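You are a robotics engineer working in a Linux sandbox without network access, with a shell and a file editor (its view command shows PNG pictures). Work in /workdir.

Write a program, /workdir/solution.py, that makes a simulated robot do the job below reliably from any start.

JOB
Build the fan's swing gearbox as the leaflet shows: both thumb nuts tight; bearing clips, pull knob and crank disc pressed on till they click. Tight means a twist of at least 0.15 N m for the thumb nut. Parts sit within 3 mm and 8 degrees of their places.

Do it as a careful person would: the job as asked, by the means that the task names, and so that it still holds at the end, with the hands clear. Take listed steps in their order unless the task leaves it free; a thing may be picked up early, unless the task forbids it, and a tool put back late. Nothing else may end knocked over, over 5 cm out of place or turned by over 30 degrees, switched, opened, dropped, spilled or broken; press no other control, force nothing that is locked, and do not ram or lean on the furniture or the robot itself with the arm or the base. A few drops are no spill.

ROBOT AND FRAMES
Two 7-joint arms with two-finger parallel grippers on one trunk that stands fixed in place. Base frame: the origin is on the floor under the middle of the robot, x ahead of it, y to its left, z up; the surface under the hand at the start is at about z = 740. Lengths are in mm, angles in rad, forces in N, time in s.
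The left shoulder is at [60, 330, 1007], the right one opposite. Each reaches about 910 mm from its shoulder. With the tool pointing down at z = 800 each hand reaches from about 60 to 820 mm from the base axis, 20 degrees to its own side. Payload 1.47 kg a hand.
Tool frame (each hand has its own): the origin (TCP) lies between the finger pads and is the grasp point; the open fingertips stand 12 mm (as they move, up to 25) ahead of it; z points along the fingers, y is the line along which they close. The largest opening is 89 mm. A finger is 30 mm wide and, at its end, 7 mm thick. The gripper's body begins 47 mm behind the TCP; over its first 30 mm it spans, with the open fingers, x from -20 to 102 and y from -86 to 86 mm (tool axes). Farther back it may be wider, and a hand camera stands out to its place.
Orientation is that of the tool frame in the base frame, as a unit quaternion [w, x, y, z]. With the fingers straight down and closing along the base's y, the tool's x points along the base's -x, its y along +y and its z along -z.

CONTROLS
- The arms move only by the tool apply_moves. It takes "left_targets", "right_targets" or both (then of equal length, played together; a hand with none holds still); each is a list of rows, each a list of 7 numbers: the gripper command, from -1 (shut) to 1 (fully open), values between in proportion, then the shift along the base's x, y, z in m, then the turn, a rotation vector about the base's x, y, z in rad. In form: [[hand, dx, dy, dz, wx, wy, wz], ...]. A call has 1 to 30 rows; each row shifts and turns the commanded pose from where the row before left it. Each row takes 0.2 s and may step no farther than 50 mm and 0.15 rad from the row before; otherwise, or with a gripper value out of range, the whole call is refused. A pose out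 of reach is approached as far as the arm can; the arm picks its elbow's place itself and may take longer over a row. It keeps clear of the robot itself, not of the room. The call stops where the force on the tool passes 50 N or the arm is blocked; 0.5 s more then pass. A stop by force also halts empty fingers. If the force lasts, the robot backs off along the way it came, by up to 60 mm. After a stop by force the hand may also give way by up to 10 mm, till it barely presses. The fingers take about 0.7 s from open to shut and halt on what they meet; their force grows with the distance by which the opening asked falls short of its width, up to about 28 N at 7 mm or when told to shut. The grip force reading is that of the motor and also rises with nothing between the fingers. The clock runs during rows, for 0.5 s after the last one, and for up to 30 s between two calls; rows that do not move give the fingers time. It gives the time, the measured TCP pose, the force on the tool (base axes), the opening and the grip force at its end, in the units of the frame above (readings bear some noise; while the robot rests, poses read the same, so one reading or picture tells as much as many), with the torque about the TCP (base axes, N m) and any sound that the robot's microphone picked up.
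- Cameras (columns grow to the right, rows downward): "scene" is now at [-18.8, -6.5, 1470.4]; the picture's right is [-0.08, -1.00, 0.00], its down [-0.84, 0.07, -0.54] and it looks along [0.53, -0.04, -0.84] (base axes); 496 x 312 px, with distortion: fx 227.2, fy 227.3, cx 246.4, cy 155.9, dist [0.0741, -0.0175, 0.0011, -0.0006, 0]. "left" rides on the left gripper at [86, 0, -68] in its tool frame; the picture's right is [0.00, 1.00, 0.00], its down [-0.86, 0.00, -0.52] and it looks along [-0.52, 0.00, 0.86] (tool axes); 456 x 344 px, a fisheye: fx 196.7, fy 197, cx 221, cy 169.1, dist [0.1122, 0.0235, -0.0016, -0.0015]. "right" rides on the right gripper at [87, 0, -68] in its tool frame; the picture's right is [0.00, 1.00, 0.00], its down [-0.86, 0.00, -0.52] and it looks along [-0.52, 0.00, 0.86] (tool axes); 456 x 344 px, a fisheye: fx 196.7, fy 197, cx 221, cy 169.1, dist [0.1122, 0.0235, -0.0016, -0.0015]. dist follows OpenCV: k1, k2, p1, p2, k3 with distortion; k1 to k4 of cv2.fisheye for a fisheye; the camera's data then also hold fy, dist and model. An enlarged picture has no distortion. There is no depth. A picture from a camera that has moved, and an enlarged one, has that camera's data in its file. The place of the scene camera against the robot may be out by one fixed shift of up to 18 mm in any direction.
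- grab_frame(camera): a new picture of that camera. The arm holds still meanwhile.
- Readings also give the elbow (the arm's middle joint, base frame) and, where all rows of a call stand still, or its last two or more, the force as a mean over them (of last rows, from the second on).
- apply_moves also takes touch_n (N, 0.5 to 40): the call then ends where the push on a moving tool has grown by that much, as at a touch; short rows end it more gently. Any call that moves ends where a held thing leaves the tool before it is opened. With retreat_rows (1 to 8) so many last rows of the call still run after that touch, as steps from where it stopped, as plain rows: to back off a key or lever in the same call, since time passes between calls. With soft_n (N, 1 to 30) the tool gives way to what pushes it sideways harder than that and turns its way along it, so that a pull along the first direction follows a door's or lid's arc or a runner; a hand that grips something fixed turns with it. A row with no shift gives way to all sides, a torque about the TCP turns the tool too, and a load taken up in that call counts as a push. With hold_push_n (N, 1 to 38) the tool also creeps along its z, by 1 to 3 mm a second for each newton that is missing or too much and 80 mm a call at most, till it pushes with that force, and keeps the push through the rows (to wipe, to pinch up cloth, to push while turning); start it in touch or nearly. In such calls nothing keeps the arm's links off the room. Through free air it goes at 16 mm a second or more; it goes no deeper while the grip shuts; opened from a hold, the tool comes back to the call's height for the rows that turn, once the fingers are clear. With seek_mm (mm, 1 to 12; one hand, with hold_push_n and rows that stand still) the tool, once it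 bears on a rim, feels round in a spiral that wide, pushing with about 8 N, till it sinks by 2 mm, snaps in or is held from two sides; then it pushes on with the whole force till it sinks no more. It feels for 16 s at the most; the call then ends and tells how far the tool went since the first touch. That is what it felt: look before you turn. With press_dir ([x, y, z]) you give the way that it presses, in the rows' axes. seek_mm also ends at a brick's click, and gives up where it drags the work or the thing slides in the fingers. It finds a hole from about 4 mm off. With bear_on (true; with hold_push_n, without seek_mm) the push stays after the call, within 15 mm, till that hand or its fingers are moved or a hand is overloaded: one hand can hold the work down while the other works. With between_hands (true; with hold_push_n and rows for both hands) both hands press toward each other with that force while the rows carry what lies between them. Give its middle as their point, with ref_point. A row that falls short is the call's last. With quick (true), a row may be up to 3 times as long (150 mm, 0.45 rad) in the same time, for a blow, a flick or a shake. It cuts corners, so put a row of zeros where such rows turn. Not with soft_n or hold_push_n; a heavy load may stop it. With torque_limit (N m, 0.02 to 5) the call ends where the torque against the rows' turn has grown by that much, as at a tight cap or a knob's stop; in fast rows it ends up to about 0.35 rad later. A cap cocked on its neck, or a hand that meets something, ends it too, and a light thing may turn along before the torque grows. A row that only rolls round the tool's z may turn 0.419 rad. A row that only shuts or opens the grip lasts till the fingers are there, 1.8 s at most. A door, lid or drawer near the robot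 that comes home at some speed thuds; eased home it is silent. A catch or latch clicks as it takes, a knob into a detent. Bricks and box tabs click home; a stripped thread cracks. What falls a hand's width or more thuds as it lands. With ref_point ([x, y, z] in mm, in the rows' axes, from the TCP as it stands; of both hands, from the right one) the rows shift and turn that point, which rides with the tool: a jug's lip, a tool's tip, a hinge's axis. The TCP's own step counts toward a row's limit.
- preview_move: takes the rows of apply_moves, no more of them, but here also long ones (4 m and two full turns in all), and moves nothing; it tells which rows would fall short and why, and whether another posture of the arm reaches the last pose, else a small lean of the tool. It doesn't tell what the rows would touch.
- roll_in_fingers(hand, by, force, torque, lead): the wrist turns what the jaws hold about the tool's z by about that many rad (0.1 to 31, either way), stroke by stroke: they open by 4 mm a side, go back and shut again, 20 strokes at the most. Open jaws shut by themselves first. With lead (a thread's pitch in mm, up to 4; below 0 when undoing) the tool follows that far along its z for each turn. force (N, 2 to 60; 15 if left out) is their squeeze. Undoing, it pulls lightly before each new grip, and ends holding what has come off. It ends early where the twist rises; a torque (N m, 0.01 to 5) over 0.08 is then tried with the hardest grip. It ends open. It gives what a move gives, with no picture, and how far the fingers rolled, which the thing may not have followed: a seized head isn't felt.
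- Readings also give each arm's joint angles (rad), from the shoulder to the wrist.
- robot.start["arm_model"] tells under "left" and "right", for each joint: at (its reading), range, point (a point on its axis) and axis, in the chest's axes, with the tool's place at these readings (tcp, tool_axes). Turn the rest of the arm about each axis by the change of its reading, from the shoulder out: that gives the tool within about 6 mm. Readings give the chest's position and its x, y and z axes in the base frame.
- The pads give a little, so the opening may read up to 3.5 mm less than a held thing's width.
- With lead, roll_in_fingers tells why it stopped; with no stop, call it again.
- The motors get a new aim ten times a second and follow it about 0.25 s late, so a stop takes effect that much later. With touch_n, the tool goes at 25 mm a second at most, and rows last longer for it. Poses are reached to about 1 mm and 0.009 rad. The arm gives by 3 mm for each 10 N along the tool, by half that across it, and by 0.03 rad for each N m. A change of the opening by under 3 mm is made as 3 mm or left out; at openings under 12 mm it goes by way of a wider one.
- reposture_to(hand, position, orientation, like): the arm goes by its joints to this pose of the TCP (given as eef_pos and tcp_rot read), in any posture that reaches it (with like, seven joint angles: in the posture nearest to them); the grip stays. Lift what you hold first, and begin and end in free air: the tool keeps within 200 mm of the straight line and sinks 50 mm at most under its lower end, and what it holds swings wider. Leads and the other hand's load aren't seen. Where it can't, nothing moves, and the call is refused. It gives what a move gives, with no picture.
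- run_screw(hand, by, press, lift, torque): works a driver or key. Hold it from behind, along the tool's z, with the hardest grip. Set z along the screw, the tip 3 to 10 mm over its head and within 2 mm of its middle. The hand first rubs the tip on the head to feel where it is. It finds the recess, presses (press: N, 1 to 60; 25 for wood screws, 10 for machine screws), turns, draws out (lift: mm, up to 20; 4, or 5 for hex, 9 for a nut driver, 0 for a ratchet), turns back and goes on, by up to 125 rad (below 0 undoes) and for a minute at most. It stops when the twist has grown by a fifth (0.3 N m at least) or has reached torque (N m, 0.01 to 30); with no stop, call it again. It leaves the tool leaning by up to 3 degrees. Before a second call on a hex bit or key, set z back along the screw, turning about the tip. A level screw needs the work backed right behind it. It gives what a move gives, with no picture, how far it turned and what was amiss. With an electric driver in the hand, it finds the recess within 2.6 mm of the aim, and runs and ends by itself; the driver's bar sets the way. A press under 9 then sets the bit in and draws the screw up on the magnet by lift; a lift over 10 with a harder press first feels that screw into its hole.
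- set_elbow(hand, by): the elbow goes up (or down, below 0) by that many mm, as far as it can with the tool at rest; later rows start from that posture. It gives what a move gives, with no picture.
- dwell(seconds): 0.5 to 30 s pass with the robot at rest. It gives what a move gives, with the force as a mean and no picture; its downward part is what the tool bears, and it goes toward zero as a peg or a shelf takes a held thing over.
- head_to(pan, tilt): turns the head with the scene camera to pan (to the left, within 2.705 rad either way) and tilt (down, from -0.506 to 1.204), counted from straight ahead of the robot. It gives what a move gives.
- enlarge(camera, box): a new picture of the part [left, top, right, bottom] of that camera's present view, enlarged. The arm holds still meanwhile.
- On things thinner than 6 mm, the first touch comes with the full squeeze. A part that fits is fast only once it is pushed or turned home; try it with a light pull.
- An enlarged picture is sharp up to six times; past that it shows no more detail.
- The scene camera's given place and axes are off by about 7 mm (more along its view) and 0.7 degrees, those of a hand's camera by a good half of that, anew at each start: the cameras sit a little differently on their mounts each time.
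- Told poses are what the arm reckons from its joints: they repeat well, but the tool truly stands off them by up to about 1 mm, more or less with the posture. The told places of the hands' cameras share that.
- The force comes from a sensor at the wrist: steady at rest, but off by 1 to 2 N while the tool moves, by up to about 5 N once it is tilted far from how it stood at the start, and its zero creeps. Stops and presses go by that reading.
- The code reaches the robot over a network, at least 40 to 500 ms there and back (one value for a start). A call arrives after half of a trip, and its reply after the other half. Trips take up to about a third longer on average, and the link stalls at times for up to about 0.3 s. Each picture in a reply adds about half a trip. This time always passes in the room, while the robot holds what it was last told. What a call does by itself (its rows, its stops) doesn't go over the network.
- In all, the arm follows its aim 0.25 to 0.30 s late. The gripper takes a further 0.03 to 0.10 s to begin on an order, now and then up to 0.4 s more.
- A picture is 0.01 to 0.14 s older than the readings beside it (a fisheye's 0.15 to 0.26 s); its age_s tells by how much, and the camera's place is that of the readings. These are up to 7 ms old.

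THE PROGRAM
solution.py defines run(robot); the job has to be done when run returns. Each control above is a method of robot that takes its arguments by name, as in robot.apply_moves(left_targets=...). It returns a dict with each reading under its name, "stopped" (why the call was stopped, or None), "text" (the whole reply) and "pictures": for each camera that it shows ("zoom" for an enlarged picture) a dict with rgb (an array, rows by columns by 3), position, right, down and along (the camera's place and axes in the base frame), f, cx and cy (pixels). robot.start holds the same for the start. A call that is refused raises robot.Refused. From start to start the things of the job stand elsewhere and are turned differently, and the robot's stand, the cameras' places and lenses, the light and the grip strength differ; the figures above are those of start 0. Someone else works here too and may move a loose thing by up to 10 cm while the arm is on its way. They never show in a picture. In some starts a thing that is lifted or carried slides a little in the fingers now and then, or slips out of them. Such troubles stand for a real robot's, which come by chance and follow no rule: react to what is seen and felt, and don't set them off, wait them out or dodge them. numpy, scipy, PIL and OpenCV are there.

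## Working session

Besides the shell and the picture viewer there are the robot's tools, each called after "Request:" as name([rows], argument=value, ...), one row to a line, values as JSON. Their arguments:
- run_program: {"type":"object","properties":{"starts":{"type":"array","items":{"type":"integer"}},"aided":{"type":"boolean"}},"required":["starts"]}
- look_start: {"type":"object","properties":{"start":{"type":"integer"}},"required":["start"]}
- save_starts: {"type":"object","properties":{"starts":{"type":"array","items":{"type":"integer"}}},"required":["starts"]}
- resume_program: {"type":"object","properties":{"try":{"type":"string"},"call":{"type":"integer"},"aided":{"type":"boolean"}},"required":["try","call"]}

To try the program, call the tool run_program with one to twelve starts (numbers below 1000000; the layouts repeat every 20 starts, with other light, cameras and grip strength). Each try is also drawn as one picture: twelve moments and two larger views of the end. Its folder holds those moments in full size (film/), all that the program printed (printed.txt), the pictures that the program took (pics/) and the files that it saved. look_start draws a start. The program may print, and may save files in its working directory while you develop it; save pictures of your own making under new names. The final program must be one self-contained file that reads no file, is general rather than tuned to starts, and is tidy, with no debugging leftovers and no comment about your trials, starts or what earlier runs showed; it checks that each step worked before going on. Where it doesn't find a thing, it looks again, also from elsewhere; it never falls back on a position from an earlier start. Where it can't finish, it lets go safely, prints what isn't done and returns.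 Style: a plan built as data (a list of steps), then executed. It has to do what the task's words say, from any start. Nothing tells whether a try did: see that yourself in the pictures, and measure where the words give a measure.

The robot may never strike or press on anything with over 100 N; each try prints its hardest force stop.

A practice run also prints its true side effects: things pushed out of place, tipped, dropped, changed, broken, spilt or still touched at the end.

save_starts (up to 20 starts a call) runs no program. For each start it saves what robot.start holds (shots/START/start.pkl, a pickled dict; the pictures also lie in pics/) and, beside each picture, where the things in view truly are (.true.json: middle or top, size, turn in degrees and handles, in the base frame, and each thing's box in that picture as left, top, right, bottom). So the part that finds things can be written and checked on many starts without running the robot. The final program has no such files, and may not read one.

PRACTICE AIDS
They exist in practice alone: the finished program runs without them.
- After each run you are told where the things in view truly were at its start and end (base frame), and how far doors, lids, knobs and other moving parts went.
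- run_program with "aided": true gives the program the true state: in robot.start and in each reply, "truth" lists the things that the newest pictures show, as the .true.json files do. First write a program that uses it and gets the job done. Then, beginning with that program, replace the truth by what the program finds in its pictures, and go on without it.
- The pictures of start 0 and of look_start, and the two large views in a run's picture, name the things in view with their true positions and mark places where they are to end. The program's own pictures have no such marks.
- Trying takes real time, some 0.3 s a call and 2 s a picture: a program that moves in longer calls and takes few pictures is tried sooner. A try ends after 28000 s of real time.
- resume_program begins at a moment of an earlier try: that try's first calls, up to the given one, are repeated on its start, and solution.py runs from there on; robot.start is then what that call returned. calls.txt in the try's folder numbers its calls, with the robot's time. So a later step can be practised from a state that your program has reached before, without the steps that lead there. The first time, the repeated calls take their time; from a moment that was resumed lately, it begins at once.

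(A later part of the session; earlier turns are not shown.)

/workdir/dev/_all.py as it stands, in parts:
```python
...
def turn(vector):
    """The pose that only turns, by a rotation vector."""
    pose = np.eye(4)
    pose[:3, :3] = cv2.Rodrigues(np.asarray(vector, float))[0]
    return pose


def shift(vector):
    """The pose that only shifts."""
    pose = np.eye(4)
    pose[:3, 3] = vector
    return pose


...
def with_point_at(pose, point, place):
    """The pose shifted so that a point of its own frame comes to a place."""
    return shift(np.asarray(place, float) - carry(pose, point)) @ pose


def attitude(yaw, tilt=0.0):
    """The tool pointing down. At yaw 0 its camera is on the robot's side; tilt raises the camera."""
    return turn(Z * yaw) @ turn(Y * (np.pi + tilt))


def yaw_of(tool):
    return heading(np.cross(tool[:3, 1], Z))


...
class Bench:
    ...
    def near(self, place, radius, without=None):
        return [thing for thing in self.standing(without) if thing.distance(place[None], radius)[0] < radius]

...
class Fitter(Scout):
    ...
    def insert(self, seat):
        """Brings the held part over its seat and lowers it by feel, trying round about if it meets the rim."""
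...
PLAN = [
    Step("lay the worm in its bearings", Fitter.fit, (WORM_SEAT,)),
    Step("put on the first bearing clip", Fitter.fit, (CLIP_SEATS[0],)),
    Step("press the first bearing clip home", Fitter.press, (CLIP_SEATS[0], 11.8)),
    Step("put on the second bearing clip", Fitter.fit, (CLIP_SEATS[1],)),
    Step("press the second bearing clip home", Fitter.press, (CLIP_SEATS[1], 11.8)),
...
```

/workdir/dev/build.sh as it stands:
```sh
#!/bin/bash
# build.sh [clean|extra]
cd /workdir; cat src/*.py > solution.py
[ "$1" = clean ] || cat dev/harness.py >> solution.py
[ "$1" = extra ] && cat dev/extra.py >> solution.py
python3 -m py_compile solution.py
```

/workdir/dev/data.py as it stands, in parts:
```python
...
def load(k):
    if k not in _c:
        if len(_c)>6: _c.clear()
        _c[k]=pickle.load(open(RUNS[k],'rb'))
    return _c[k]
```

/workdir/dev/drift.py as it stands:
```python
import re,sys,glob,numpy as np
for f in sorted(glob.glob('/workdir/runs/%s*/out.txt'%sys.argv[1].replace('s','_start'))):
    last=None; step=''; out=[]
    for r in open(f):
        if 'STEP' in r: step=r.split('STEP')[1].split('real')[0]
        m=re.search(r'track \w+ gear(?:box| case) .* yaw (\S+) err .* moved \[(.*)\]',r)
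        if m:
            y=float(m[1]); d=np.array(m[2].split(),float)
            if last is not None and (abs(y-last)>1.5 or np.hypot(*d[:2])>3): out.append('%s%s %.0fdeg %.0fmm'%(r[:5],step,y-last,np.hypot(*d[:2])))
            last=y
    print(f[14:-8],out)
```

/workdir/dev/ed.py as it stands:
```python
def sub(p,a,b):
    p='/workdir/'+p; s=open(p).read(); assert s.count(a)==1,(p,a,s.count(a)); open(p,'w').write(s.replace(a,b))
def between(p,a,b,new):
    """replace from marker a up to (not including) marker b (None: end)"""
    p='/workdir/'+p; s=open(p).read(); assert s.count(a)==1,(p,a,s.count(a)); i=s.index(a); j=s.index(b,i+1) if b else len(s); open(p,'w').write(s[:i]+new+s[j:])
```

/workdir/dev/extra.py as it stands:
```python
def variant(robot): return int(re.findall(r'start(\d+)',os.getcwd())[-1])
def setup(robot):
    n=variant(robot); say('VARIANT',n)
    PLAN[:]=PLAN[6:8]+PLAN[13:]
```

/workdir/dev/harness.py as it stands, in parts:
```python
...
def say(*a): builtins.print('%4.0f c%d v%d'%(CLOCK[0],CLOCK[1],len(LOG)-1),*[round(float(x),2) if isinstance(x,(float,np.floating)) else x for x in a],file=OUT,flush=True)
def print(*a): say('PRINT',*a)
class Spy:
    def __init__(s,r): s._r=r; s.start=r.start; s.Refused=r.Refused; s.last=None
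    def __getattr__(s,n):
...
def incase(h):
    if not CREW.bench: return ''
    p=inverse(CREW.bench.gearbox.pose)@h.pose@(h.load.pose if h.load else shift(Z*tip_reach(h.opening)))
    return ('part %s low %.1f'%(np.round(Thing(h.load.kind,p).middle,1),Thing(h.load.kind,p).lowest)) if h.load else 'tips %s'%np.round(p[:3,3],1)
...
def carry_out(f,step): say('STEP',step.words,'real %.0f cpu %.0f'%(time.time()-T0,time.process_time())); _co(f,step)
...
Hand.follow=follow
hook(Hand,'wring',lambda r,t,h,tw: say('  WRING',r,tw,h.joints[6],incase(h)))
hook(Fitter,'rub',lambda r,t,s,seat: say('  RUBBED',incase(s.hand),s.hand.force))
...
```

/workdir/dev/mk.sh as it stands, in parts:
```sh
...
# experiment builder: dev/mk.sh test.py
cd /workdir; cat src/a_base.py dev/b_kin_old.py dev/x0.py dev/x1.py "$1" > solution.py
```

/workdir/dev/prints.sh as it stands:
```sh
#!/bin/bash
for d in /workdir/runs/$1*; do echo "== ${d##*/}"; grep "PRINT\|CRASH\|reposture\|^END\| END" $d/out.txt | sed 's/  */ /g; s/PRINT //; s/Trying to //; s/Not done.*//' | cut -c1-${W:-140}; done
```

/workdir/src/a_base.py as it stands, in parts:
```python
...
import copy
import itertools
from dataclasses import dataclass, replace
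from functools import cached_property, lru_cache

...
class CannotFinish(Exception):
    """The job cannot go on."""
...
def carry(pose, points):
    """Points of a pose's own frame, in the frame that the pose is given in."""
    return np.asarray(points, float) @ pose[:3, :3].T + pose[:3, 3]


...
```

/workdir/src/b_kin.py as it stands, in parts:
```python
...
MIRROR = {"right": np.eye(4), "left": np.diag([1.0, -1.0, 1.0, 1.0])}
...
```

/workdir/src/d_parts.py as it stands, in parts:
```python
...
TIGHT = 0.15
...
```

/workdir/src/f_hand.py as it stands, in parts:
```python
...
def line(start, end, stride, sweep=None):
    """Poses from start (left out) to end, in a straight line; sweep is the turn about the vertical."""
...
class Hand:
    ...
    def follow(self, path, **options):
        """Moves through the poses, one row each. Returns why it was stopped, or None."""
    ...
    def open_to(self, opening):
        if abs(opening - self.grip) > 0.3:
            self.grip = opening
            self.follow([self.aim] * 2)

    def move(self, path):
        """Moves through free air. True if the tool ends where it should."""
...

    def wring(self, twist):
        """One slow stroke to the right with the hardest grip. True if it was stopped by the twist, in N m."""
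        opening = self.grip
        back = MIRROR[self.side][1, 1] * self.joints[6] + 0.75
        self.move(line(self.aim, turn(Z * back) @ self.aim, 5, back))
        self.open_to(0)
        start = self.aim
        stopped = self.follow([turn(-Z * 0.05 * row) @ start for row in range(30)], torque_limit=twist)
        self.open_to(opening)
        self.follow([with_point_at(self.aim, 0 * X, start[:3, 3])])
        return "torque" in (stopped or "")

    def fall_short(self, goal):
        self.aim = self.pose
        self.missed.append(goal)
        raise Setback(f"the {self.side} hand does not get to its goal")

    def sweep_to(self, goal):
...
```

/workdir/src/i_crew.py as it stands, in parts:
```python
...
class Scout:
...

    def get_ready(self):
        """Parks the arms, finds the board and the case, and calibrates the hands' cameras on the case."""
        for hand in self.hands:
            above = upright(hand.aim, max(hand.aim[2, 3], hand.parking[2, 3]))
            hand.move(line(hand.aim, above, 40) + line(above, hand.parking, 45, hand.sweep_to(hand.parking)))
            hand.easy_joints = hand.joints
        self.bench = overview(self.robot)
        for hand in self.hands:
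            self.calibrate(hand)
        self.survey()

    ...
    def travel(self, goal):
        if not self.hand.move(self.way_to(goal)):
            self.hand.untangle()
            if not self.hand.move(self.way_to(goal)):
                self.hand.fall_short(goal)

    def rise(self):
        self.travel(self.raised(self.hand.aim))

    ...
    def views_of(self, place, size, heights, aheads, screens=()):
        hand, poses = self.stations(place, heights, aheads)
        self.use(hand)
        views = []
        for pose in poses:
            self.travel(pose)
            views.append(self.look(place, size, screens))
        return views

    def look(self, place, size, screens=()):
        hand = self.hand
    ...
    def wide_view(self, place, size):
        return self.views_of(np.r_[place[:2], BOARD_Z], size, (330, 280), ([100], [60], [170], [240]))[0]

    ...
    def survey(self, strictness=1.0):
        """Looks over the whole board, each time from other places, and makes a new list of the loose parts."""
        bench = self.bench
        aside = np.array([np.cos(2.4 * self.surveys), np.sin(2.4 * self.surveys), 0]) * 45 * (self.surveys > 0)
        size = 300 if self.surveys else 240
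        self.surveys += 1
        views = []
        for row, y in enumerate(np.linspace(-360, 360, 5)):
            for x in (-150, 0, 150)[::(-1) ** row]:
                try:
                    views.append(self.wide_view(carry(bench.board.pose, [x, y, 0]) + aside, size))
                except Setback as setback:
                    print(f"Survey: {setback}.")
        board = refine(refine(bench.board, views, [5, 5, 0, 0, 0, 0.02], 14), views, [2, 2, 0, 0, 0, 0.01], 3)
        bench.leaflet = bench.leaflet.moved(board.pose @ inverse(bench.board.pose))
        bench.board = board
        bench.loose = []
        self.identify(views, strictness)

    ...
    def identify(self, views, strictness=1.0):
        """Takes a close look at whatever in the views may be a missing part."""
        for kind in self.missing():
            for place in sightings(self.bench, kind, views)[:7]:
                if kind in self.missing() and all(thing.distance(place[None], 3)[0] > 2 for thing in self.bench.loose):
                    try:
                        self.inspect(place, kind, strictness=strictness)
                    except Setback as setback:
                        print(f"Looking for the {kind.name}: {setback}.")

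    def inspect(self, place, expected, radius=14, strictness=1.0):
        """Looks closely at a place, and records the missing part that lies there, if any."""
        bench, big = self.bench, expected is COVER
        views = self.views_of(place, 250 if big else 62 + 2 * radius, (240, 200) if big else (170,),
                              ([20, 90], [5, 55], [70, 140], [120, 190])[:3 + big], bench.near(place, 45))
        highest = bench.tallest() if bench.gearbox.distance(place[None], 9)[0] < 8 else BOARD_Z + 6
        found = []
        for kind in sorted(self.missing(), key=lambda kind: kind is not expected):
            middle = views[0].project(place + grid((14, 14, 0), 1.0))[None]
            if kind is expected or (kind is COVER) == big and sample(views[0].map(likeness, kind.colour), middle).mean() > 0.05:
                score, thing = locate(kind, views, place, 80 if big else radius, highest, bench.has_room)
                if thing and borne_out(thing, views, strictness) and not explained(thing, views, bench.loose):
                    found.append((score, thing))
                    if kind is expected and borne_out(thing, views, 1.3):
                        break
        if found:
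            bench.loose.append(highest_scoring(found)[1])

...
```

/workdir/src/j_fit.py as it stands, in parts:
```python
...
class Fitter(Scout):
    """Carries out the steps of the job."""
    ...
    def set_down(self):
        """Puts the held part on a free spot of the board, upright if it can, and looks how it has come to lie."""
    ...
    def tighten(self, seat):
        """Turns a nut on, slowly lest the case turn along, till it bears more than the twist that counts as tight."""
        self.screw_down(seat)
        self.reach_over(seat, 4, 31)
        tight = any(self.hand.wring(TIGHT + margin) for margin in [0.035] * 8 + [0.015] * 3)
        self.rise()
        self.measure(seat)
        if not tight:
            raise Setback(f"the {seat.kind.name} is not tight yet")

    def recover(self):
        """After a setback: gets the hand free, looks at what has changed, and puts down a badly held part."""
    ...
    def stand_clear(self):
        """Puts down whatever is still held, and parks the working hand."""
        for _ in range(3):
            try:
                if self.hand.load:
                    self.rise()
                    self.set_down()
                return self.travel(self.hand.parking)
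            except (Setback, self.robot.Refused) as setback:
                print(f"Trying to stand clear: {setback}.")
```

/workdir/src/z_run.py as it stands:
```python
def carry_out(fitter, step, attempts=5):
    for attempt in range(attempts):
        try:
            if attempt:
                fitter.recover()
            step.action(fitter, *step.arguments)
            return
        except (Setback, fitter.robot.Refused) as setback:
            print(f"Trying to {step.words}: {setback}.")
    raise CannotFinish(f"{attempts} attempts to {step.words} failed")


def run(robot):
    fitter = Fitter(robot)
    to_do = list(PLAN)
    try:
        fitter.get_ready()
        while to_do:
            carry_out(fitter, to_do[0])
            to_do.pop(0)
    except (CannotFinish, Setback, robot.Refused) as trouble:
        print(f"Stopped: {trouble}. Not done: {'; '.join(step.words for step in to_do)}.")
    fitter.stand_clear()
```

```bash
cd /workdir; python3 - <<'E'
exec(open('/workdir/dev/ed.py').read())
sub('src/f_hand.py',"self.move(line(self.aim, turn(Z * back) @ self.aim, 5, back))","self.move(line(self.aim, self.aim @ turn(-Z * back), 5, back))")
sub('src/f_hand.py',"[turn(-Z * 0.05 * row) @ start for row in range(30)]","[start @ turn(Z * 0.05 * row) for row in range(30)]")
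E
sed -i 's/PLAN\[6:8\]+PLAN\[13:\]/PLAN[13:18]/' dev/extra.py; dev/build.sh extra
python3 - <<'E'
import sys; sys.path.insert(0,'/workdir/dev')
src=''.join(open(f).read() for f in sorted(__import__('glob').glob('/workdir/src/*.py')))
exec(src)
a=shift([500,100,820])@attitude(1.0)
for back in (3.4,-2,0.2):
    p=line(a,a@turn(-Z*back),5,back)
    print(len(p),[round(yaw_of(x),2) for x in p[::4]],np.abs(np.array(p)[:,:3,3]-a[:3,3]).max(), np.abs(np.array(p)[:,2,2]+1).max())
E
```

```text
24 [np.float64(1.14), np.float64(1.71), np.float64(2.28), np.float64(2.84), np.float64(-2.87), np.float64(-2.31)] 5.684341886080802e-14 5.551115123125783e-16
14 [np.float64(0.86), np.float64(0.29), np.float64(-0.29), np.float64(-0.86)] 5.684341886080802e-14 0.0
2 [np.float64(1.1)] 0.0 0.0
```

Request:
run_program(starts=[180,181,183,184], aided=true)

```text
start 180: the program ran to its end; ended at 1064 s after 371 calls; force stops 0; side effects: none; picture: runs/031_start180/film.png
truly, at the start (base frame, mm): steel worm middle [498.0, 210.0, 753.0], turned -137.0 degrees; long steel axle middle [562.0, 209.0, 775.0], turned -90.0 degrees; long steel axle middle [562.0, 165.0, 775.0], turned -90.0 degrees; white worm wheel middle [298.0, -33.0, 756.0], turned 173.0 degrees; yellow double gear middle [418.0, 13.0, 760.0], turned 26.0 degrees; gear spacer middle [418.0, 80.0, 756.0], turned -167.0 degrees; large red gear middle [352.0, -195.0, 757.0], turned -90.0 degrees; clutch sleeve middle [271.0, 23.0, 749.0], turned -90.0 degrees; gear cover middle [464.0, -275.0, 761.0], turned -8.0 degrees; bearing clip middle [412.0, -119.0, 752.0], turned -126.0 degrees; bearing clip middle [513.0, 323.0, 752.0], turned -143.0 degrees; thumb nut middle [640.0, -142.0,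 746.0], turned -89.0 degrees; thumb nut middle [552.0, -36.0, 754.0], turned 124.0 degrees; pull knob middle [324.0, -102.0, 758.0], turned -137.0 degrees; crank disc middle [571.0, -134.0, 757.0], turned -93.0 degrees; blue work board middle [452.0, -50.0, 750.0], turned -90.0 degrees
truly, at the end (base frame, mm): steel worm middle [498.0, 210.0, 753.0], turned -137.0 degrees; white worm wheel middle [298.0, -33.0, 756.0], turned 173.0 degrees; yellow double gear middle [418.0, 13.0, 760.0], turned 26.0 degrees; gear spacer middle [418.0, 80.0, 756.0], turned -167.0 degrees; large red gear middle [352.0, -195.0, 757.0], turned -90.0 degrees; clutch sleeve middle [271.0, 24.0, 749.0], turned -93.0 degrees; gear cover middle [488.0, -48.0, 776.0], turned 90.0 degrees; bearing clip middle [412.0, -119.0, 752.0], turned -126.0 degrees; bearing clip middle [513.0, 323.0, 752.0], turned -143.0 degrees; thumb nut middle [487.0, -119.0, 795.0], turned -179.0 degrees; thumb nut middle [488.0, 23.0, 795.0], turned -179.0 degrees; pull knob middle [325.0, -103.0, 758.0], turned -48.0 degrees; crank disc middle [571.0, -134.0, 757.0], turned -93.0 degrees; white plug middle [543.0, 525.0, 746.0], turned 90.0 degrees; red plug middle [543.0, 483.0, 746.0], turned 90.0 degrees; purple plug middle [543.0, 441.0, 746.0], turned 90.0 degrees

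start 181: the program ran to its end; ended at 942 s after 360 calls; force stops 0; side effects: none; picture: runs/031_start181/film.png
truly, at the start (base frame, mm): steel worm middle [446.0, 81.0, 753.0], turned -109.0 degrees; long steel axle middle [612.0, 309.0, 775.0], turned -90.0 degrees; long steel axle middle [612.0, 265.0, 775.0], turned -90.0 degrees; white worm wheel middle [632.0, 32.0, 756.0], turned 45.0 degrees; yellow double gear middle [692.0, 166.0, 752.0], turned -18.0 degrees; gear spacer middle [432.0, 423.0, 756.0], turned -83.0 degrees; large red gear middle [402.0, -95.0, 757.0], turned -90.0 degrees; clutch sleeve middle [313.0, 16.0, 747.0], turned -85.0 degrees; gear cover middle [587.0, -175.0, 761.0], turned -90.0 degrees; bearing clip middle [668.0, 309.0, 752.0], turned 151.0 degrees; bearing clip middle [352.0, 201.0, 752.0], turned -146.0 degrees; thumb nut middle [644.0, -146.0, 754.0], turned 168.0 degrees; thumb nut middle [320.0, -289.0, 750.0], turned 69.0 degrees; pull knob middle [456.0, -211.0, 758.0], turned -102.0 degrees; crank disc middle [514.0, -98.0, 757.0], turned 89.0 degrees; blue work board middle [502.0, 50.0, 750.0], turned -90.0 degrees
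truly, at the end (base frame, mm): steel worm middle [446.0, 81.0, 753.0], turned -109.0 degrees; long steel axle middle [612.0, 309.0, 775.0], turned -90.0 degrees; long steel axle middle [612.0, 265.0, 775.0], turned -90.0 degrees; white worm wheel middle [632.0, 32.0, 756.0], turned 45.0 degrees; yellow double gear middle [692.0, 166.0, 752.0], turned -18.0 degrees; gear spacer middle [432.0, 423.0, 756.0], turned -83.0 degrees; large red gear middle [402.0, -95.0, 757.0], turned -90.0 degrees; clutch sleeve middle [313.0, 16.0, 747.0], turned -85.0 degrees; gear cover middle [532.0, 49.0, 776.0], turned -90.0 degrees; bearing clip middle [668.0, 309.0, 752.0], turned 151.0 degrees; bearing clip middle [352.0, 201.0, 752.0], turned -146.0 degrees; thumb nut middle [533.0, 120.0, 795.0], turned 32.0 degrees; thumb nut middle [533.0, -22.0, 795.0], turned 30.0 degrees; pull knob middle [454.0, -211.0, 758.0], turned 168.0 degrees; crank disc middle [514.0, -98.0, 757.0], turned 89.0 degrees; purple plug middle [593.0, 541.0, 746.0], turned 90.0 degrees

start 183: the program ran to its end; ended at 1038 s after 382 calls; force stops 0; side effects: none; picture: runs/031_start183/film.png
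truly, at the start (base frame, mm): steel worm middle [468.0, 38.0, 753.0], turned -139.0 degrees; long steel axle middle [662.0, 259.0, 775.0], turned -90.0 degrees; long steel axle middle [662.0, 215.0, 775.0], turned -90.0 degrees; white worm wheel middle [715.0, 29.0, 756.0], turned 140.0 degrees; yellow double gear middle [514.0, -100.0, 760.0], turned 36.0 degrees; gear spacer middle [614.0, 375.0, 756.0], turned -88.0 degrees; large red gear middle [452.0, -145.0, 757.0], turned -90.0 degrees; clutch sleeve middle [683.0, -36.0, 752.0], turned -146.0 degrees; gear cover middle [609.0, -305.0, 761.0], turned -98.0 degrees; bearing clip middle [414.0, 244.0, 752.0], turned 16.0 degrees; bearing clip middle [554.0, 338.0, 752.0], turned 74.0 degrees; thumb nut middle [515.0, -373.0, 754.0], turned 131.0 degrees; thumb nut middle [390.0, -326.0, 754.0], turned -156.0 degrees; pull knob middle [518.0, -42.0, 758.0], turned 75.0 degrees; crank disc middle [403.0, -103.0, 757.0], turned 3.0 degrees; blue work board middle [552.0, 0.0, 750.0], turned -90.0 degrees
truly, at the end (base frame, mm): steel worm middle [468.0, 38.0, 753.0], turned -139.0 degrees; long steel axle middle [662.0, 259.0, 775.0], turned -90.0 degrees; long steel axle middle [662.0, 215.0, 775.0], turned -90.0 degrees; white worm wheel middle [715.0, 29.0, 756.0], turned 140.0 degrees; yellow double gear middle [514.0, -100.0, 760.0], turned 36.0 degrees; gear spacer middle [614.0, 375.0, 756.0], turned -88.0 degrees; large red gear middle [452.0, -145.0, 757.0], turned -90.0 degrees; gear cover middle [583.0, 1.0, 776.0], turned -91.0 degrees; bearing clip middle [414.0, 244.0, 752.0], turned 16.0 degrees; bearing clip middle [554.0, 338.0, 752.0], turned 74.0 degrees; thumb nut middle [582.0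, -70.0, 795.0], turned -142.0 degrees; thumb nut middle [584.0, 72.0, 795.0], turned 34.0 degrees; pull knob middle [516.0, -41.0, 758.0], turned 165.0 degrees; crank disc middle [403.0, -103.0, 757.0], turned 3.0 degrees; white plug middle [643.0, 575.0, 746.0], turned 90.0 degrees; red plug middle [643.0, 533.0, 746.0], turned 90.0 degrees

start 184: the program ran to its end; ended at 1081 s after 429 calls; force stops 0; side effects: none; picture: runs/031_start184/film.png
truly, at the start (base frame, mm): steel worm middle [660.0, 331.0, 753.0], turned 58.0 degrees; long steel axle middle [612.0, 259.0, 775.0], turned -90.0 degrees; long steel axle middle [612.0, 215.0, 775.0], turned -90.0 degrees; white worm wheel middle [312.0, 233.0, 752.0], turned -6.0 degrees; yellow double gear middle [428.0, -32.0, 760.0], turned -84.0 degrees; gear spacer middle [367.0, 328.0, 756.0], turned 147.0 degrees; large red gear middle [402.0, -145.0, 757.0], turned -90.0 degrees; clutch sleeve middle [671.0, -125.0, 752.0], turned -87.0 degrees; gear cover middle [561.0, -321.0, 761.0], turned 84.0 degrees; bearing clip middle [592.0, 325.0, 752.0], turned 148.0 degrees; bearing clip middle [362.0, 147.0, 752.0], turned -85.0 degrees; thumb nut middle [609.0, -12.0, 754.0], turned -139.0 degrees; thumb nut middle [338.0, -124.0, 754.0], turned 28.0 degrees; pull knob middle [673.0, -84.0, 758.0], turned -57.0 degrees; crank disc middle [486.0, -334.0, 757.0], turned -155.0 degrees; gear case middle [537.0, 0.0, 774.0], turned -90.0 degrees
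truly, at the end (base frame, mm): steel worm middle [660.0, 331.0, 753.0], turned 58.0 degrees; long steel axle middle [612.0, 259.0, 775.0], turned -90.0 degrees; long steel axle middle [612.0, 215.0, 775.0], turned -90.0 degrees; white worm wheel middle [312.0, 233.0, 752.0], turned -6.0 degrees; yellow double gear middle [428.0, -32.0, 760.0], turned -84.0 degrees; gear spacer middle [367.0, 328.0, 756.0], turned 147.0 degrees; large red gear middle [402.0, -145.0, 757.0], turned -90.0 degrees; clutch sleeve middle [671.0, -125.0, 752.0], turned -87.0 degrees; gear cover middle [533.0, 0.0, 776.0], turned -93.0 degrees; bearing clip middle [592.0, 325.0, 752.0], turned 148.0 degrees; bearing clip middle [362.0, 147.0, 752.0], turned -85.0 degrees; thumb nut middle [537.0, 72.0, 795.0], turned -9.0 degrees; thumb nut middle [529.0, -70.0, 795.0], turned 63.0 degrees; pull knob middle [675.0, -83.0, 758.0], turned 32.0 degrees; crank disc middle [486.0, -334.0, 757.0], turned -155.0 degrees; white plug middle [593.0, 575.0, 746.0], turned 90.0 degrees
```

```bash
cd /workdir; dev/prints.sh 031; for s in 180 181 183 184; do echo == $s; grep -h -E "WRING|TWIST|STOPPED|MEASURE thumb|CRASH" runs/031_start$s/out.txt | cut -c1-220 | head -60; done; python3 dev/drift.py 031
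```

```text
== 031_start180
1064 c371 v104 END real 1346 cpu 136
== 031_start181
 942 c360 v104 END real 1215 cpu 141
== 031_start183
1037 c382 v104 END real 1352 cpu 109
== 031_start184
 468 c213 v72 put on the first thumb nut: the thumb nut slipped from the fingers.
1081 c429 v121 END real 1388 cpu 169
== 180
 563 c240 v79  MEASURE thumb nut True miss [0.2 0.1 6.3] ang 0.3 ev [  0.77   0.63 300.57] err [-0.  -0.4  0. ]
 705 c256 v83  MEASURE thumb nut True miss [0.2 0.3 0.8] ang 0.4 ev [  0.79   0.8  299.15] err [-0.3  0.2  0.1]
 738 c270 v85 TWIST [([0.07, -0.04, 0.01], [-0.3, -0.5, 0.0], 21.2, 28.2)] before [ 0.1  -0.04  0.  ]
 740 c272 v85   WRING False 0.18 -0.52 tips [-70.7   0.   44.6]
 752 c275 v85 TWIST [([0.05, -0.08, 0.02], [-0.7, -0.5, 0.0], 22.1, 28.2)] before [ 0.03 -0.05  0.  ]
 754 c277 v85   WRING False 0.18 -0.68 tips [-70.3   0.   44.7]
 764 c280 v85 STOPPED apply_moves stopped in row 16 (left hand): the torque grew by the amount asked; the commanded pose is now the measured one
 764 c280 v85 TWIST [([0.07, -0.04, -0.12], [0.3, -0.1, -0.2], 21.2, 27.9)] before [ 0.09 -0.07 -0.01]
 767 c282 v85   WRING True 0.18 -0.02 tips [-71.1   0.3  44.7]
 774 c287 v87  MEASURE thumb nut True miss [-0.1  0.2  0.1] ang 0.8 ev [  0.8    0.79 299.36] err [-0.4 -0.2  0.2]
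 854 c326 v96  MEASURE thumb nut True miss [-0.4 -0.6  7. ] ang 0.2 ev [  0.79   0.81 299.24] err [0.2 0.4 1.3]
 994 c340 v100  MEASURE thumb nut True miss [ 0.4 -0.7  1.2] ang 0.5 ev [  0.78   0.63 300.03] err [0.4 0.5 0.5]
1029 c356 v102 TWIST [([-0.12, 0.12, 0.02], [1.1, 1.0, 0.7], 22.1, 27.5)] before [-0.13  0.16  0.04]
1033 c358 v102   WRING False 0.18 0.62 tips [71.4  0.1 44.8]
1046 c361 v102 STOPPED apply_moves stopped in row 30 (right hand): the torque grew by the amount asked; the commanded pose is now the measured one
1046 c361 v102 TWIST [([-0.11, 0.11, -0.12], [0.6, 0.4, 0.7], 21.2, 28.0)] before [-0.11  0.18  0.03]
1048 c363 v102   WRING True 0.18 0.66 tips [70.4  0.2 44.9]
1056 c368 v104  MEASURE thumb nut True miss [0.1 0.1 0.8] ang 0.9 ev [  0.79   0.7  298.39] err [0.4 0.2 1.2]
== 181
 490 c231 v79  MEASURE thumb nut True miss [-0.5  0.3  6.6] ang 1.6 ev [  0.74   0.79 297.86] err [-0.7  0.6  0.9]
 630 c247 v83  MEASURE thumb nut True miss [0.  0.2 0.6] ang 0.2 ev [  0.72   0.84 300.67] err [-1.1 -0.2 -0.1]
 655 c259 v85 TWIST [([-0.06, -0.02, 0.02], [0.1, 0.2, 0.1], 22.0, 28.1)] before [ 0.02 -0.03 -0.01]
 657 c261 v85   WRING False 0.18 0.59 tips [-70.6   0.1  44.7]
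 670 c266 v85 STOPPED apply_moves stopped in row 27 (right hand): the torque grew by the amount asked; the commanded pose is now the measured one
 670 c266 v85 TWIST [([0.03, 0.03, -0.13], [-0.2, -0.3, 0.4], 21.1, 27.4)] before [-0.01  0.02  0.01]
 672 c268 v85   WRING True 0.18 0.51 tips [-71.1  -0.4  44.2]
 680 c275 v87  MEASURE thumb nut True miss [-0.   0.1  0.1] ang 0.4 ev [  0.63   0.72 298.86] err [-0.7  0.4 -0.1]
 729 c307 v96  MEASURE thumb nut True miss [-0.4  0.6  6. ] ang 1.0 ev [  0.69   0.86 297.75] err [-0.4 -0.1 -0.1]
 864 c321 v100  MEASURE thumb nut True miss [-0.3  0.7  1.1] ang 0.3 ev [  0.77   0.83 298.29] err [-0.7  0.5  0.2]
 888 c335 v102 TWIST [([-0.18, 0.06, -0.02], [0.4, 1.1, 0.0], 22.0, 27.4)] before [-0.05  0.    0.02]
 891 c337 v102   WRING False 0.18 0.59 tips [71.2 -0.2 45.1]
 902 c340 v102 TWIST [([0.04, 0.05, -0.01], [0.0, -0.1, 0.0], 21.6, 27.8)] before [0.06 0.08 0.01]
 904 c342 v102   WRING False 0.18 0.69 tips [71.5  0.  45. ]
 915 c345 v102 TWIST [([-0.01, 0.03, 0.02], [-0.2, 0.0, 0.1], 21.6, 27.8)] before [0.01 0.07 0.03]
 917 c347 v102   WRING False 0.18 0.7 tips [71.4 -0.1 45.4]
 926 c350 v102 STOPPED apply_moves stopped in row 17 (right hand): the torque grew by the amount asked; the commanded pose is now the measured one
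 926 c350 v102 TWIST [([0.07, 0.07, -0.14], [-0.2, -0.1, -0.2], 22.0, 27.9)] before [-0.01  0.06  0.  ]
 928 c352 v102   WRING True 0.18 0.04 tips [71.1  0.3 45. ]
 934 c357 v104  MEASURE thumb nut True miss [-0.5  0.6  0.7] ang 0.4 ev [  0.75   0.85 299.32] err [-0.7  0.3  0.7]
== 183
 546 c244 v79  MEASURE thumb nut True miss [-0.1  0.1  6.8] ang 0.3 ev [  0.78   0.76 298.45] err [0.4 0.7 0.8]
 688 c258 v83  MEASURE thumb nut True miss [ 0.8 -0.2  1.4] ang 0.5 ev [  0.77   0.81 300.41] err [-0.   0.6  0.7]
 717 c270 v85 TWIST [([-0.02, -0.05, 0.0], [-0.2, 0.0, 0.1], 21.5, 28.3)] before [ 0.01 -0.05  0.  ]
 719 c272 v85   WRING False 0.18 0.58 tips [-70.6   0.4  44.1]
 731 c275 v85 STOPPED apply_moves stopped in row 27 (right hand): the torque grew by the amount asked; the commanded pose is now the measured one
 731 c275 v85 TWIST [([-0.05, -0.03, -0.13], [0.0, 0.6, 0.0], 22.0, 27.5)] before [ 0.   -0.01  0.  ]
 733 c277 v85   WRING True 0.18 0.49 tips [-71.4   0.3  44.8]
 745 c286 v87  MEASURE thumb nut True miss [0.1 0.1 0.5] ang 0.7 ev [  0.75   0.74 299.29] err [0.1 1.  0.5]
 801 c320 v96  MEASURE thumb nut True miss [0.3 0.5 5.9] ang 0.6 ev [  0.78   0.81 299.18] err [-0.   0.7 -0.1]
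 934 c338 v100  MEASURE thumb nut True miss [0.5 0.1 1.3] ang 0.3 ev [  0.74   0.71 299.7 ] err [-0.4  0.   0.7]
 963 c350 v102 TWIST [([0.01, -0.02, 0.02], [-0.8, -2.5, 0.4], 21.5, 27.4)] before [-0.02  0.   -0.01]
 966 c352 v102   WRING False 0.18 0.56 tips [70.5  0.9 44.3]
 977 c355 v102 TWIST [([0.0, -0.03, 0.02], [-0.9, -2.5, 0.3], 22.0, 28.1)] before [-0.02 -0.02  0.  ]
 980 c357 v102   WRING False 0.18 0.68 tips [70.7  0.6 44. ]
 994 c362 v102 TWIST [([0.01, 0.02, 0.03], [-0.3, -2.7, 0.4], 22.0, 28.2)] before [ 0.   -0.02 -0.01]
 996 c364 v102   WRING False 0.18 0.71 tips [70.5 -0.3 44.8]
1008 c367 v102 TWIST [([0.08, -0.03, -0.02], [-1.0, -2.7, 0.6], 21.5, 27.8)] before [-0.03  0.01  0.  ]
1010 c369 v102   WRING False 0.18 0.71 tips [70.5 -0.1 44.7]
1018 c372 v102 STOPPED apply_moves stopped in row 8 (right hand): the torque grew by the amount asked; the commanded pose is now the measured one
1018 c372 v102 TWIST [([-0.09, 0.0, -0.11], [0.0, 0.4, 0.1], 21.2, 27.8)] before [ 0.01 -0.01 -0.01]
1021 c374 v102   WRING True 0.18 -0.39 tips [70.8 -0.6 45.1]
1028 c379 v104  MEASURE thumb nut True miss [0.2 0.2 0.1] ang 0.2 ev [  0.82   0.81 298.93] err [0.2 0.4 0. ]
== 184
 468 c213 v72 STOPPED apply_moves stopped in row 4 (left hand): the held thing left the tool; the commanded pose is now the measured one
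 646 c310 v96  MEASURE thumb nut True miss [-0.5  0.1  6.2] ang 0.2 ev [  0.74   0.73 298.08] err [-0.2 -0.   0.7]
 778 c328 v100  MEASURE thumb nut True miss [-0.5 -0.5  1.6] ang 0.5 ev [  0.72   0.84 297.8 ] err [-0.5 -0.2  0.8]
 808 c341 v102 TWIST [([0.01, -0.1, 0.0], [-0.8, 0.2, -0.8], 21.9, 28.1)] before [ 0.07 -0.08  0.  ]
 810 c343 v102   WRING False 0.18 -0.5 tips [-70.9   0.2  45. ]
 820 c346 v102 TWIST [([0.08, -0.09, 0.02], [-1.0, -0.7, -0.7], 21.6, 27.6)] before [ 0.07 -0.14  0.02]
 822 c348 v102   WRING False 0.18 -0.69 tips [-70.8   0.2  45. ]
 833 c351 v102 STOPPED apply_moves stopped in row 25 (left hand): the torque grew by the amount asked; the commanded pose is now the measured one
 833 c351 v102 TWIST [([0.0, -0.14, -0.15], [-0.9, -0.1, -0.8], 21.9, 27.9)] before [ 0.03 -0.1   0.  ]
 835 c353 v102   WRING True 0.18 -0.4 tips [-71.1   0.   45.2]
 841 c358 v104  MEASURE thumb nut True miss [-0.4  0.2  0.6] ang 0.8 ev [  0.79   0.83 299.1 ] err [-0.2  0.2  1.1]
 891 c391 v113  MEASURE thumb nut True miss [-1.4  0.4  7.5] ang 0.3 ev [  0.76   0.83 299.  ] err [-0.3  1.4  1.8]
1029 c405 v117  MEASURE thumb nut True miss [-0.5  0.2  0.8] ang 0.9 ev [  0.77   0.72 302.07] err [-0.6  0.6 -0.2]
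1054 c416 v119 TWIST [([0.08, 0.04, 0.04], [0.4, 2.5, 0.0], 21.6, 28.1)] before [ 0.05 -0.03  0.02]
1056 c418 v119   WRING False 0.18 0.5 tips [71.1  0.1 45.5]
1068 c421 v119 STOPPED apply_moves stopped in row 30 (right hand): the torque grew by the amount asked; the commanded pose is now the measured one
1068 c421 v119 TWIST [([0.04, -0.02, -0.1], [0.3, 0.6, 0.3], 21.3, 27.8)] before [ 0.04 -0.03  0.03]
1070 c423 v119   WRING True 0.18 0.63 tips [70.8 -0.4 45.3]
1076 c428 v121  MEASURE thumb nut True miss [0.2 0.7 1.6] ang 1.2 ev [  0.76   0.81 299.26] err [-0.2  0.3  2.2]
031_start180 [' 497  put on the cover  -0deg 7mm']
031_start181 [' 437  put on the cover  -0deg 6mm']
031_start183 [' 466  put on the cover  0deg 6mm']
031_start184 [' 436  put on the cover  0deg 6mm', '1029  tighten the second thumb nut  -3deg 4mm', '1029  tighten the second thumb nut  0deg 4mm']
```

```bash
cd /workdir; python3 - <<'E'
exec(open('/workdir/dev/ed.py').read())
between('src/f_hand.py','    def wring(self, twist):','    def fall_short','''    def wring(self, twist):
        """One slow stroke to the right with the hardest grip; once that gets hard, it goes on in small steps till
        the twist (N m) is reached or rises no more. Returns the greatest twist that was felt at rest."""
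        back = MIRROR[self.side][1, 1] * self.joints[6] + 0.75
        self.move(line(self.aim, self.aim @ turn(-Z * back), 5, back))
        start, opening, idle, felt = self.aim, self.grip, self.torque[2], [0.0]
        self.open_to(0)
        if self.follow([start @ turn(Z * 0.05 * row) for row in range(30)], torque_limit=0.6 * twist):
            while felt[-1] < twist and len(felt) - np.argmax(felt) < 6:
                self.follow([self.aim @ turn(Z * 0.025)] * 3)
                felt.append(idle - self.torque[2])
        self.open_to(opening)
        self.follow([with_point_at(self.aim, 0 * X, start[:3, 3])])
        self.debug_felt = (idle, felt)
        return max(felt)

''')
sub('src/j_fit.py',"tight = any(self.hand.wring(TIGHT + margin) for margin in [0.035] * 8 + [0.015] * 3)","tight = any(self.hand.wring(TIGHT + 0.065) > TIGHT + margin for margin in [0.025] * 8 + [0.005] * 3)")
sub('dev/harness.py',"say('  WRING',r,tw,h.joints[6],incase(h))","say('  WRING',r,tw,h.joints[6],incase(h),h.debug_felt[0],np.array(h.debug_felt[1]),'after',h.torque,[x for x in h.robot.last if 'mean' in x])")
E
sed -n '/def wring/,/def sweep_to/p' src/f_hand.py; dev/build.sh; python3 - <<'E'
import pickle,glob
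f=sorted(glob.glob('/workdir/shots/*/start.pkl'))[0]
print(list(pickle.load(open(f,'rb'))))
E
```

```text
    def wring(self, twist):
        """One slow stroke to the right with the hardest grip; once that gets hard, it goes on in small steps till
        the twist (N m) is reached or rises no more. Returns the greatest twist that was felt at rest."""
        back = MIRROR[self.side][1, 1] * self.joints[6] + 0.75
        self.move(line(self.aim, self.aim @ turn(-Z * back), 5, back))
        start, opening, idle, felt = self.aim, self.grip, self.torque[2], [0.0]
        self.open_to(0)
        if self.follow([start @ turn(Z * 0.05 * row) for row in range(30)], torque_limit=0.6 * twist):
            while felt[-1] < twist and len(felt) - np.argmax(felt) < 6:
                self.follow([self.aim @ turn(Z * 0.025)] * 3)
                felt.append(idle - self.torque[2])
        self.open_to(opening)
        self.follow([with_point_at(self.aim, 0 * X, start[:3, 3])])
        self.debug_felt = (idle, felt)
        return max(felt)

    def fall_short(self, goal):
        self.aim = self.pose
        self.missed.append(goal)
        raise Setback(f"the {self.side} hand does not get to its goal")

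    def sweep_to(self, goal):
['stopped', 'text', 'time_s', 'left_eef_pos', 'left_tcp_rot', 'left_ft_force', 'left_ft_torque', 'left_opening', 'left_gripper_force', 'left_joint angles', 'left_elbow', 'right_eef_pos', 'right_tcp_rot', 'right_ft_force', 'right_ft_torque', 'right_opening', 'right_gripper_force', 'right_joint angles', 'right_elbow', 'chest position', 'chest axes', 'head pan, tilt', 'pictures', 'arm_model']
```

```bash
cd /workdir; for f in runs/02[3-9]*/out.txt runs/03*/out.txt; do grep -B3 "left the tool" $f | cut -c1-150 | sed "s|^|$(echo $f | cut -d/ -f2) |"; done | head -120
```

```text
024_start103 1063 c571 v160   track review gearbox at [639.6  91.1 783.1] lean 0 yaw 86.4 err ? ev [   0.51    0.83 2162.7 ] moved [ 0.68  0.61 -0.01]
024_start103 1063 c571 v160   track review clutch sleeve at [683.1 -35.4 752.5] lean 0 yaw -160.0 err [0.1 0.6 0.5] ev [  0.72   0.93 149.22] moved [ 0.19  0.08 -0
024_start103 1063 c571 v160  goal [511.   51.1 776. ] yaw -105 tilt -7 lean 0 0.3s
024_start103 1070 c572 v160 STOPPED apply_moves stopped in row 26 (left hand): the held thing left the tool; the commanded pose is now the measured one
024_start110  756 c325 v99   track glance bearing clip at [557.8  46.9 770. ] lean 173 yaw -180.8 err [ 1.8 -0.1  2. ] ev [  0.33   0.61 113.4 ] moved [ 2.39 -0.01
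024_start110  758 c326 v99   feel free tips [-46.7  24.3  24.2] miss [0.1 0.2 0.3] F [-0.1 -0.4  0.2]
024_start110  760 c327 v99   opening 18.5 asked 11.6
024_start110  764 c329 v99 STOPPED apply_moves stopped in row 4 (left hand): the held thing left the tool; the commanded pose is now the measured one
024_start111  720 c380 v116   opening 6.0 asked 0
024_start111  724 c383 v117   load [-0.2  0.4 -0. ] pitch -0.1 [ 0.67  0.19 84.68] err [0.1 0.2 0.1] | slid [-9.6  0.2  9.2] pitch 7.7 [ 0.67  0.19 87.9 ] 0.6s
024_start111  724 c383 v117  goal [436.9 -26.  811.1] yaw -90 tilt 0 lean 0 0.0s
024_start111  727 c384 v117 STOPPED apply_moves stopped in row 9 (left hand): the held thing left the tool; the commanded pose is now the measured one
024_start114  520 c244 v80   opening 18.5 asked 11.6
024_start114  529 c249 v81   load [-0.2 -0.2 -0. ] pitch -0.9 [  0.84   0.87 116.22] err [ 0.1 -0.5 -0.7] | slid [-3.5 -0.1  3.3] pitch -2.1 [  0.81   0.83 120.77]
024_start114  529 c249 v81  goal [488.  164.4 779. ] yaw -15 tilt -25 lean 116 0.0s
024_start114  534 c250 v81 STOPPED apply_moves stopped in row 23 (left hand): the held thing left the tool; the commanded pose is now the measured one
025_start119  581 c255 v88   opening 18.4 asked 11.6
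025_start119  587 c260 v89   load [0.2 0.  0.2] pitch 0.0 [ 0.79  0.46 76.43] err [-0.2 -0.7  0.7]
025_start119  587 c260 v89  goal [490.5 -53.2 779.1] yaw 45 tilt -12 lean 18 0.5s
025_start119  599 c263 v89 STOPPED apply_moves stopped in row 5 (left hand): the held thing left the tool; the commanded pose is now the measured one
026_start123  654 c317 v91   track glance bearing clip at [553.9 338.2 752.3] lean 90 yaw -196.2 err [-0.1  0.2  0.3] ev [  0.82   0.94 116.96] moved [-0.05  0.09 
026_start123  655 c318 v91   feel TOUCH tips [-335.8  -30.8    4.6] miss [ 0.1  0.3 -0.6] F [ 0.6 -0.7 -0.6]
026_start123  658 c320 v91   opening 18.4 asked 11.6
026_start123  661 c322 v91 STOPPED apply_moves stopped in row 4 (left hand): the held thing left the tool; the commanded pose is now the measured one
026_start134  961 c499 v161   track glance long steel axle at [510.  -25.4 761.8] lean 90 yaw -90.3 err [-41.  -31.4   4.8] ev [ 0.38  0.44 81.62] moved [ 0.2  -3.
026_start134  962 c500 v161   feel free tips [ 12.4 -25.1  17.5] miss [-0.1 -0.3  0.4] F [ 1.   1.3 -0.2]
026_start134  964 c501 v161   opening 3.6 asked 0
026_start134  966 c503 v161 STOPPED apply_moves stopped in row 4 (left hand): the held thing left the tool; the commanded pose is now the measured one
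027_start157 1248 c498 v146   force [-4.4 -2.  16.9] tips [25.2  1.4 52.4]
027_start157 1250 c499 v146 HEARD heard: snap
027_start157 1250 c499 v146   force [-6.2 -3.2 22.5] tips [25.4  1.6 51.5]
027_start157 1252 c500 v146 STOPPED apply_moves stopped in row 3 (right hand): the held thing left the tool; the commanded pose is now the measured one
029_start162  559 c246 v78   opening 18.5 asked 11.6 N 27.7
029_start162  563 c249 v79   load [-0.3 -0.  -0.3] pitch 0.0 [ 0.75  0.88 74.62] err [-0.2 -0.4 -0.4]
029_start162  563 c249 v79  goal [562.4  -2.8 791.9] yaw 0 tilt -0 lean 0 0.0s
029_start162  566 c250 v79 STOPPED apply_moves stopped in row 11 (left hand): the held thing left the tool; the commanded pose is now the measured one
029_start162 --
029_start162 1107 c546 v157   opening 12.7 asked 6 N 28.7
029_start162 1112 c551 v158   load [ 0.3 -0.1  0.3] pitch -0.0 [ 0.56  0.73 74.33] err [ 0.2  1.2 -0.7]
029_start162 1112 c551 v158  goal [538.6 -83.8 787.2] yaw -90 tilt 0 lean 0 0.0s
029_start162 1116 c552 v158 STOPPED apply_moves stopped in row 11 (left hand): the held thing left the tool; the commanded pose is now the measured one
029_start165  598 c283 v86   opening 18.5 asked 11.6 N 27.9
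029_start165  601 c286 v87   load [0.3 0.  0.3] pitch 0.0 [ 0.79  0.88 74.74] err [ 0.5  0.4 -0.4]
029_start165  601 c286 v87  goal [461.8  46.9 792. ] yaw 0 tilt -0 lean 0 0.0s
029_start165  606 c287 v87 STOPPED apply_moves stopped in row 22 (left hand): the held thing left the tool; the commanded pose is now the measured one
029_start169 2133 c923 v244   force [-5.5  4.7 25.7] tips [26.2  1.4 52. ]
029_start169 2134 c924 v244 HEARD heard: snap
029_start169 2134 c924 v244   force [-6.3  5.  29.7] tips [26.   0.9 51. ]
029_start169 2136 c925 v244 STOPPED apply_moves stopped in row 5 (left hand): the held thing left the tool; the commanded pose is now the measured one
029_start172  747 c337 v100   opening 5.8 asked 0 N 26.5
029_start172  750 c340 v101   load [0.2 0.  0.2] pitch -0.0 [ 0.63  0.68 32.16] err [ 0.2 -0.5  0.1]
029_start172  750 c340 v101  goal [536.9  50.7 793.6] yaw -150 tilt 0 lean 0 0.0s
029_start172  755 c341 v101 STOPPED apply_moves stopped in row 16 (left hand): the held thing left the tool; the commanded pose is now the measured one
029_start172 --
029_start172 1118 c535 v153   opening 12.2 asked 6 N 18.1
029_start172 1121 c538 v154   load [ 0.1 -0.   0.1] pitch -0.0 [ 0.73  0.6  72.53] err [ 0.8 -0.2 -0.1]
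029_start172 1121 c538 v154  goal [538.   15.2 788. ] yaw -90 tilt 0 lean 0 0.1s
029_start172 1126 c539 v154 STOPPED apply_moves stopped in row 18 (left hand): the held thing left the tool; the commanded pose is now the measured one
029_start175 1001 c463 v133   opening 30.8 asked 24.2 N 27.3
029_start175 1004 c466 v134   load [ 0.1 -0.   0. ] pitch 0.0 [  0.51   0.44 177.02] err [0.4 0.5 0.2]
029_start175 1004 c466 v134  goal [487.4  17.9 789.2] yaw -90 tilt -0 lean 0 0.1s
029_start175 1008 c467 v134 STOPPED apply_moves stopped in row 13 (left hand): the held thing left the tool; the commanded pose is now the measured one
029_start175 --
029_start175 1708 c755 v206   track glance thumb nut at [ 596.6 -256.8  754.4] lean 0 yaw -161.3 err [-0.4 -0.8  0.4] ev [  0.77   0.75 149.56] moved [-0.05 -0.06 
029_start175 1710 c756 v206   feel free tips [258.2 106.1   5.1] miss [-0.1 -0.2  0.1] F [-1.2 -1.2  0.4]
029_start175 1712 c757 v206   opening 21.2 asked 15 N 27.7
029_start175 1714 c758 v206 STOPPED apply_moves stopped in row 4 (right hand): the held thing left the tool; the commanded pose is now the measured one
029_start175 --
029_start175 1752 c779 v211   opening 21.6 asked 15 N 27.0
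029_start175 1756 c782 v212   load [ 0.1 -0.2  0. ] pitch -0.0 [  0.78   0.87 101.81] err [-0.3 -1.2 -0.1]
029_start175 1756 c782 v212  goal [488.9 -70.5 825.2] yaw -89 tilt 0 lean 0 0.0s
029_start175 1758 c783 v212 STOPPED apply_moves stopped in row 7 (right hand): the held thing left the tool; the commanded pose is now the measured one
029_start175 --
029_start175 2030 c853 v230   opening 20.4 asked 14 N 27.5
029_start175 2033 c856 v231   load [0.1 0.  0.1] pitch -0.0 [  0.68   0.21 148.24] err [-0.  -0.1 -0.5]
029_start175 2033 c856 v231  goal [ 537.8 -303.3  779.1] yaw -15 tilt -7 lean 90 0.0s
029_start175 2035 c857 v231 STOPPED apply_moves stopped in row 5 (right hand): the held thing left the tool; the commanded pose is now the measured one
029_start179 1985 c840 v233   force [-5.7 -0.9 14.7] tips [25.   1.5 51.7]
029_start179 1987 c841 v233 HEARD heard: snap
029_start179 1987 c841 v233   force [-6.  -1.7 18.6] tips [24.8  1.2 50.9]
029_start179 1988 c842 v233 STOPPED apply_moves stopped in row 4 (right hand): the held thing left the tool; the commanded pose is now the measured one
030_start183  822 c333 v108   track glance gearbox at [587.6   2.7 776.1] lean 0 yaw -90.2 err [0.5 1.1 0.5] ev [  0.65   0.91 990.94] moved [ 0.07  0.35 -0.03]
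030_start183  826 c335 v108   feel free tips [-71.2   0.2  44.8] miss [0.1 0.2 0.1] F [-0.2  0.   0.1]
030_start183  829 c337 v108   opening 21.5 asked 0 N 27.2
030_start183  832 c338 v108 STOPPED apply_moves stopped in row 12 (right hand): the held thing left the tool; the commanded pose is now the measured one
031_start184  462 c209 v72   track glance thumb nut at [608.4 -11.5 754.4] lean 0 yaw -219.3 err [-0.6  0.5  0.4] ev [  0.84   0.63 149.21] moved [-0.19  0.4   0. 
031_start184  464 c210 v72   feel free tips [11.  71.9  4.1] miss [-0.5  0.2  0.1] F [-0.7  0.1 -0.9]
031_start184  465 c211 v72   opening 21.6 asked 15 N 24.5
031_start184  468 c213 v72 STOPPED apply_moves stopped in row 4 (left hand): the held thing left the tool; the commanded pose is now the measured one
```

```bash
cd /workdir; python3 - <<'E'
exec(open('/workdir/dev/ed.py').read())
sub('src/a_base.py','import itertools\n','import itertools\nfrom contextlib import contextmanager\n')
sub('src/i_crew.py','''    def get_ready(self):''','''    @contextmanager
    def trying(self, words):
        """Reports a setback, and lets the work go on."""
        try:
            yield
        except (Setback, self.robot.Refused) as setback:
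            print(f"Trying to {words}: {setback}.")

    def get_ready(self):''')
sub('src/i_crew.py','''                try:
                    views.append(self.wide_view(carry(bench.board.pose, [x, y, 0]) + aside, size))
                except Setback as setback:
                    print(f"Survey: {setback}.")
''','''                with self.trying("look over the board"):
                    views.append(self.wide_view(carry(bench.board.pose, [x, y, 0]) + aside, size))
''')
sub('src/i_crew.py','''                    try:
                        self.inspect(place, kind, strictness=strictness)
                    except Setback as setback:
                        print(f"Looking for the {kind.name}: {setback}.")
''','''                    self.inspect(place, kind, strictness=strictness)
''')
sub('src/i_crew.py','''        views = self.views_of(place, 250 if big else 62 + 2 * radius, (240, 200) if big else (170,),
                              ([20, 90], [5, 55], [70, 140], [120, 190])[:3 + big], bench.near(place, 45))
''','''        views = []
        with self.trying(f"look for the {expected.name}"):
            views = self.views_of(place, 250 if big else 62 + 2 * radius, (240, 200) if big else (170,),
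                                  ([20, 90], [5, 55], [70, 140], [120, 190])[:3 + big], bench.near(place, 45))
        if not views:
            return
''')
between('src/j_fit.py','        for _ in range(3):\n            try:',None,'''        for _ in range(3):
            with self.trying("stand clear"):
                if self.hand.load:
                    self.rise()
                    self.set_down()
                return self.travel(self.hand.parking)


''')
open('src/z_run.py','w').write('''def carry_out(fitter, step, attempts=8):
    for attempt in range(attempts):
        if attempt:
            with fitter.trying("make a fresh start"):
                fitter.recover()
        with fitter.trying(step.words):
            return step.action(fitter, *step.arguments)
    raise CannotFinish(f"{attempts} attempts to {step.words} failed")


def run(robot):
    fitter = Fitter(robot)
    to_do = list(PLAN)
    try:
        fitter.get_ready()
        while to_do:
            carry_out(fitter, to_do[0])
            to_do.pop(0)
    except Exception as trouble:
        print(f"Stopped: {trouble}. Not done: {'; '.join(step.words for step in to_do)}.")
    if fitter.bench:
        fitter.stand_clear()
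''')
sub('dev/harness.py',"def print(*a): say('PRINT',*a)","def print(*a):\n    say('PRINT',*a)\n    if str(a[0]).startswith('Stopped'): say(traceback.format_exc())")
E
tail -15 src/j_fit.py; dev/build.sh; cp -r src bak/src_032
```

```text
            self.bench.record(self.unchecked, None)
            self.unchecked = None
            if hand.load:
                self.set_down()

    def stand_clear(self):
        """Puts down whatever is still held, and parks the working hand."""
        for _ in range(3):
            with self.trying("stand clear"):
                if self.hand.load:
                    self.rise()
                    self.set_down()
                return self.travel(self.hand.parking)
```

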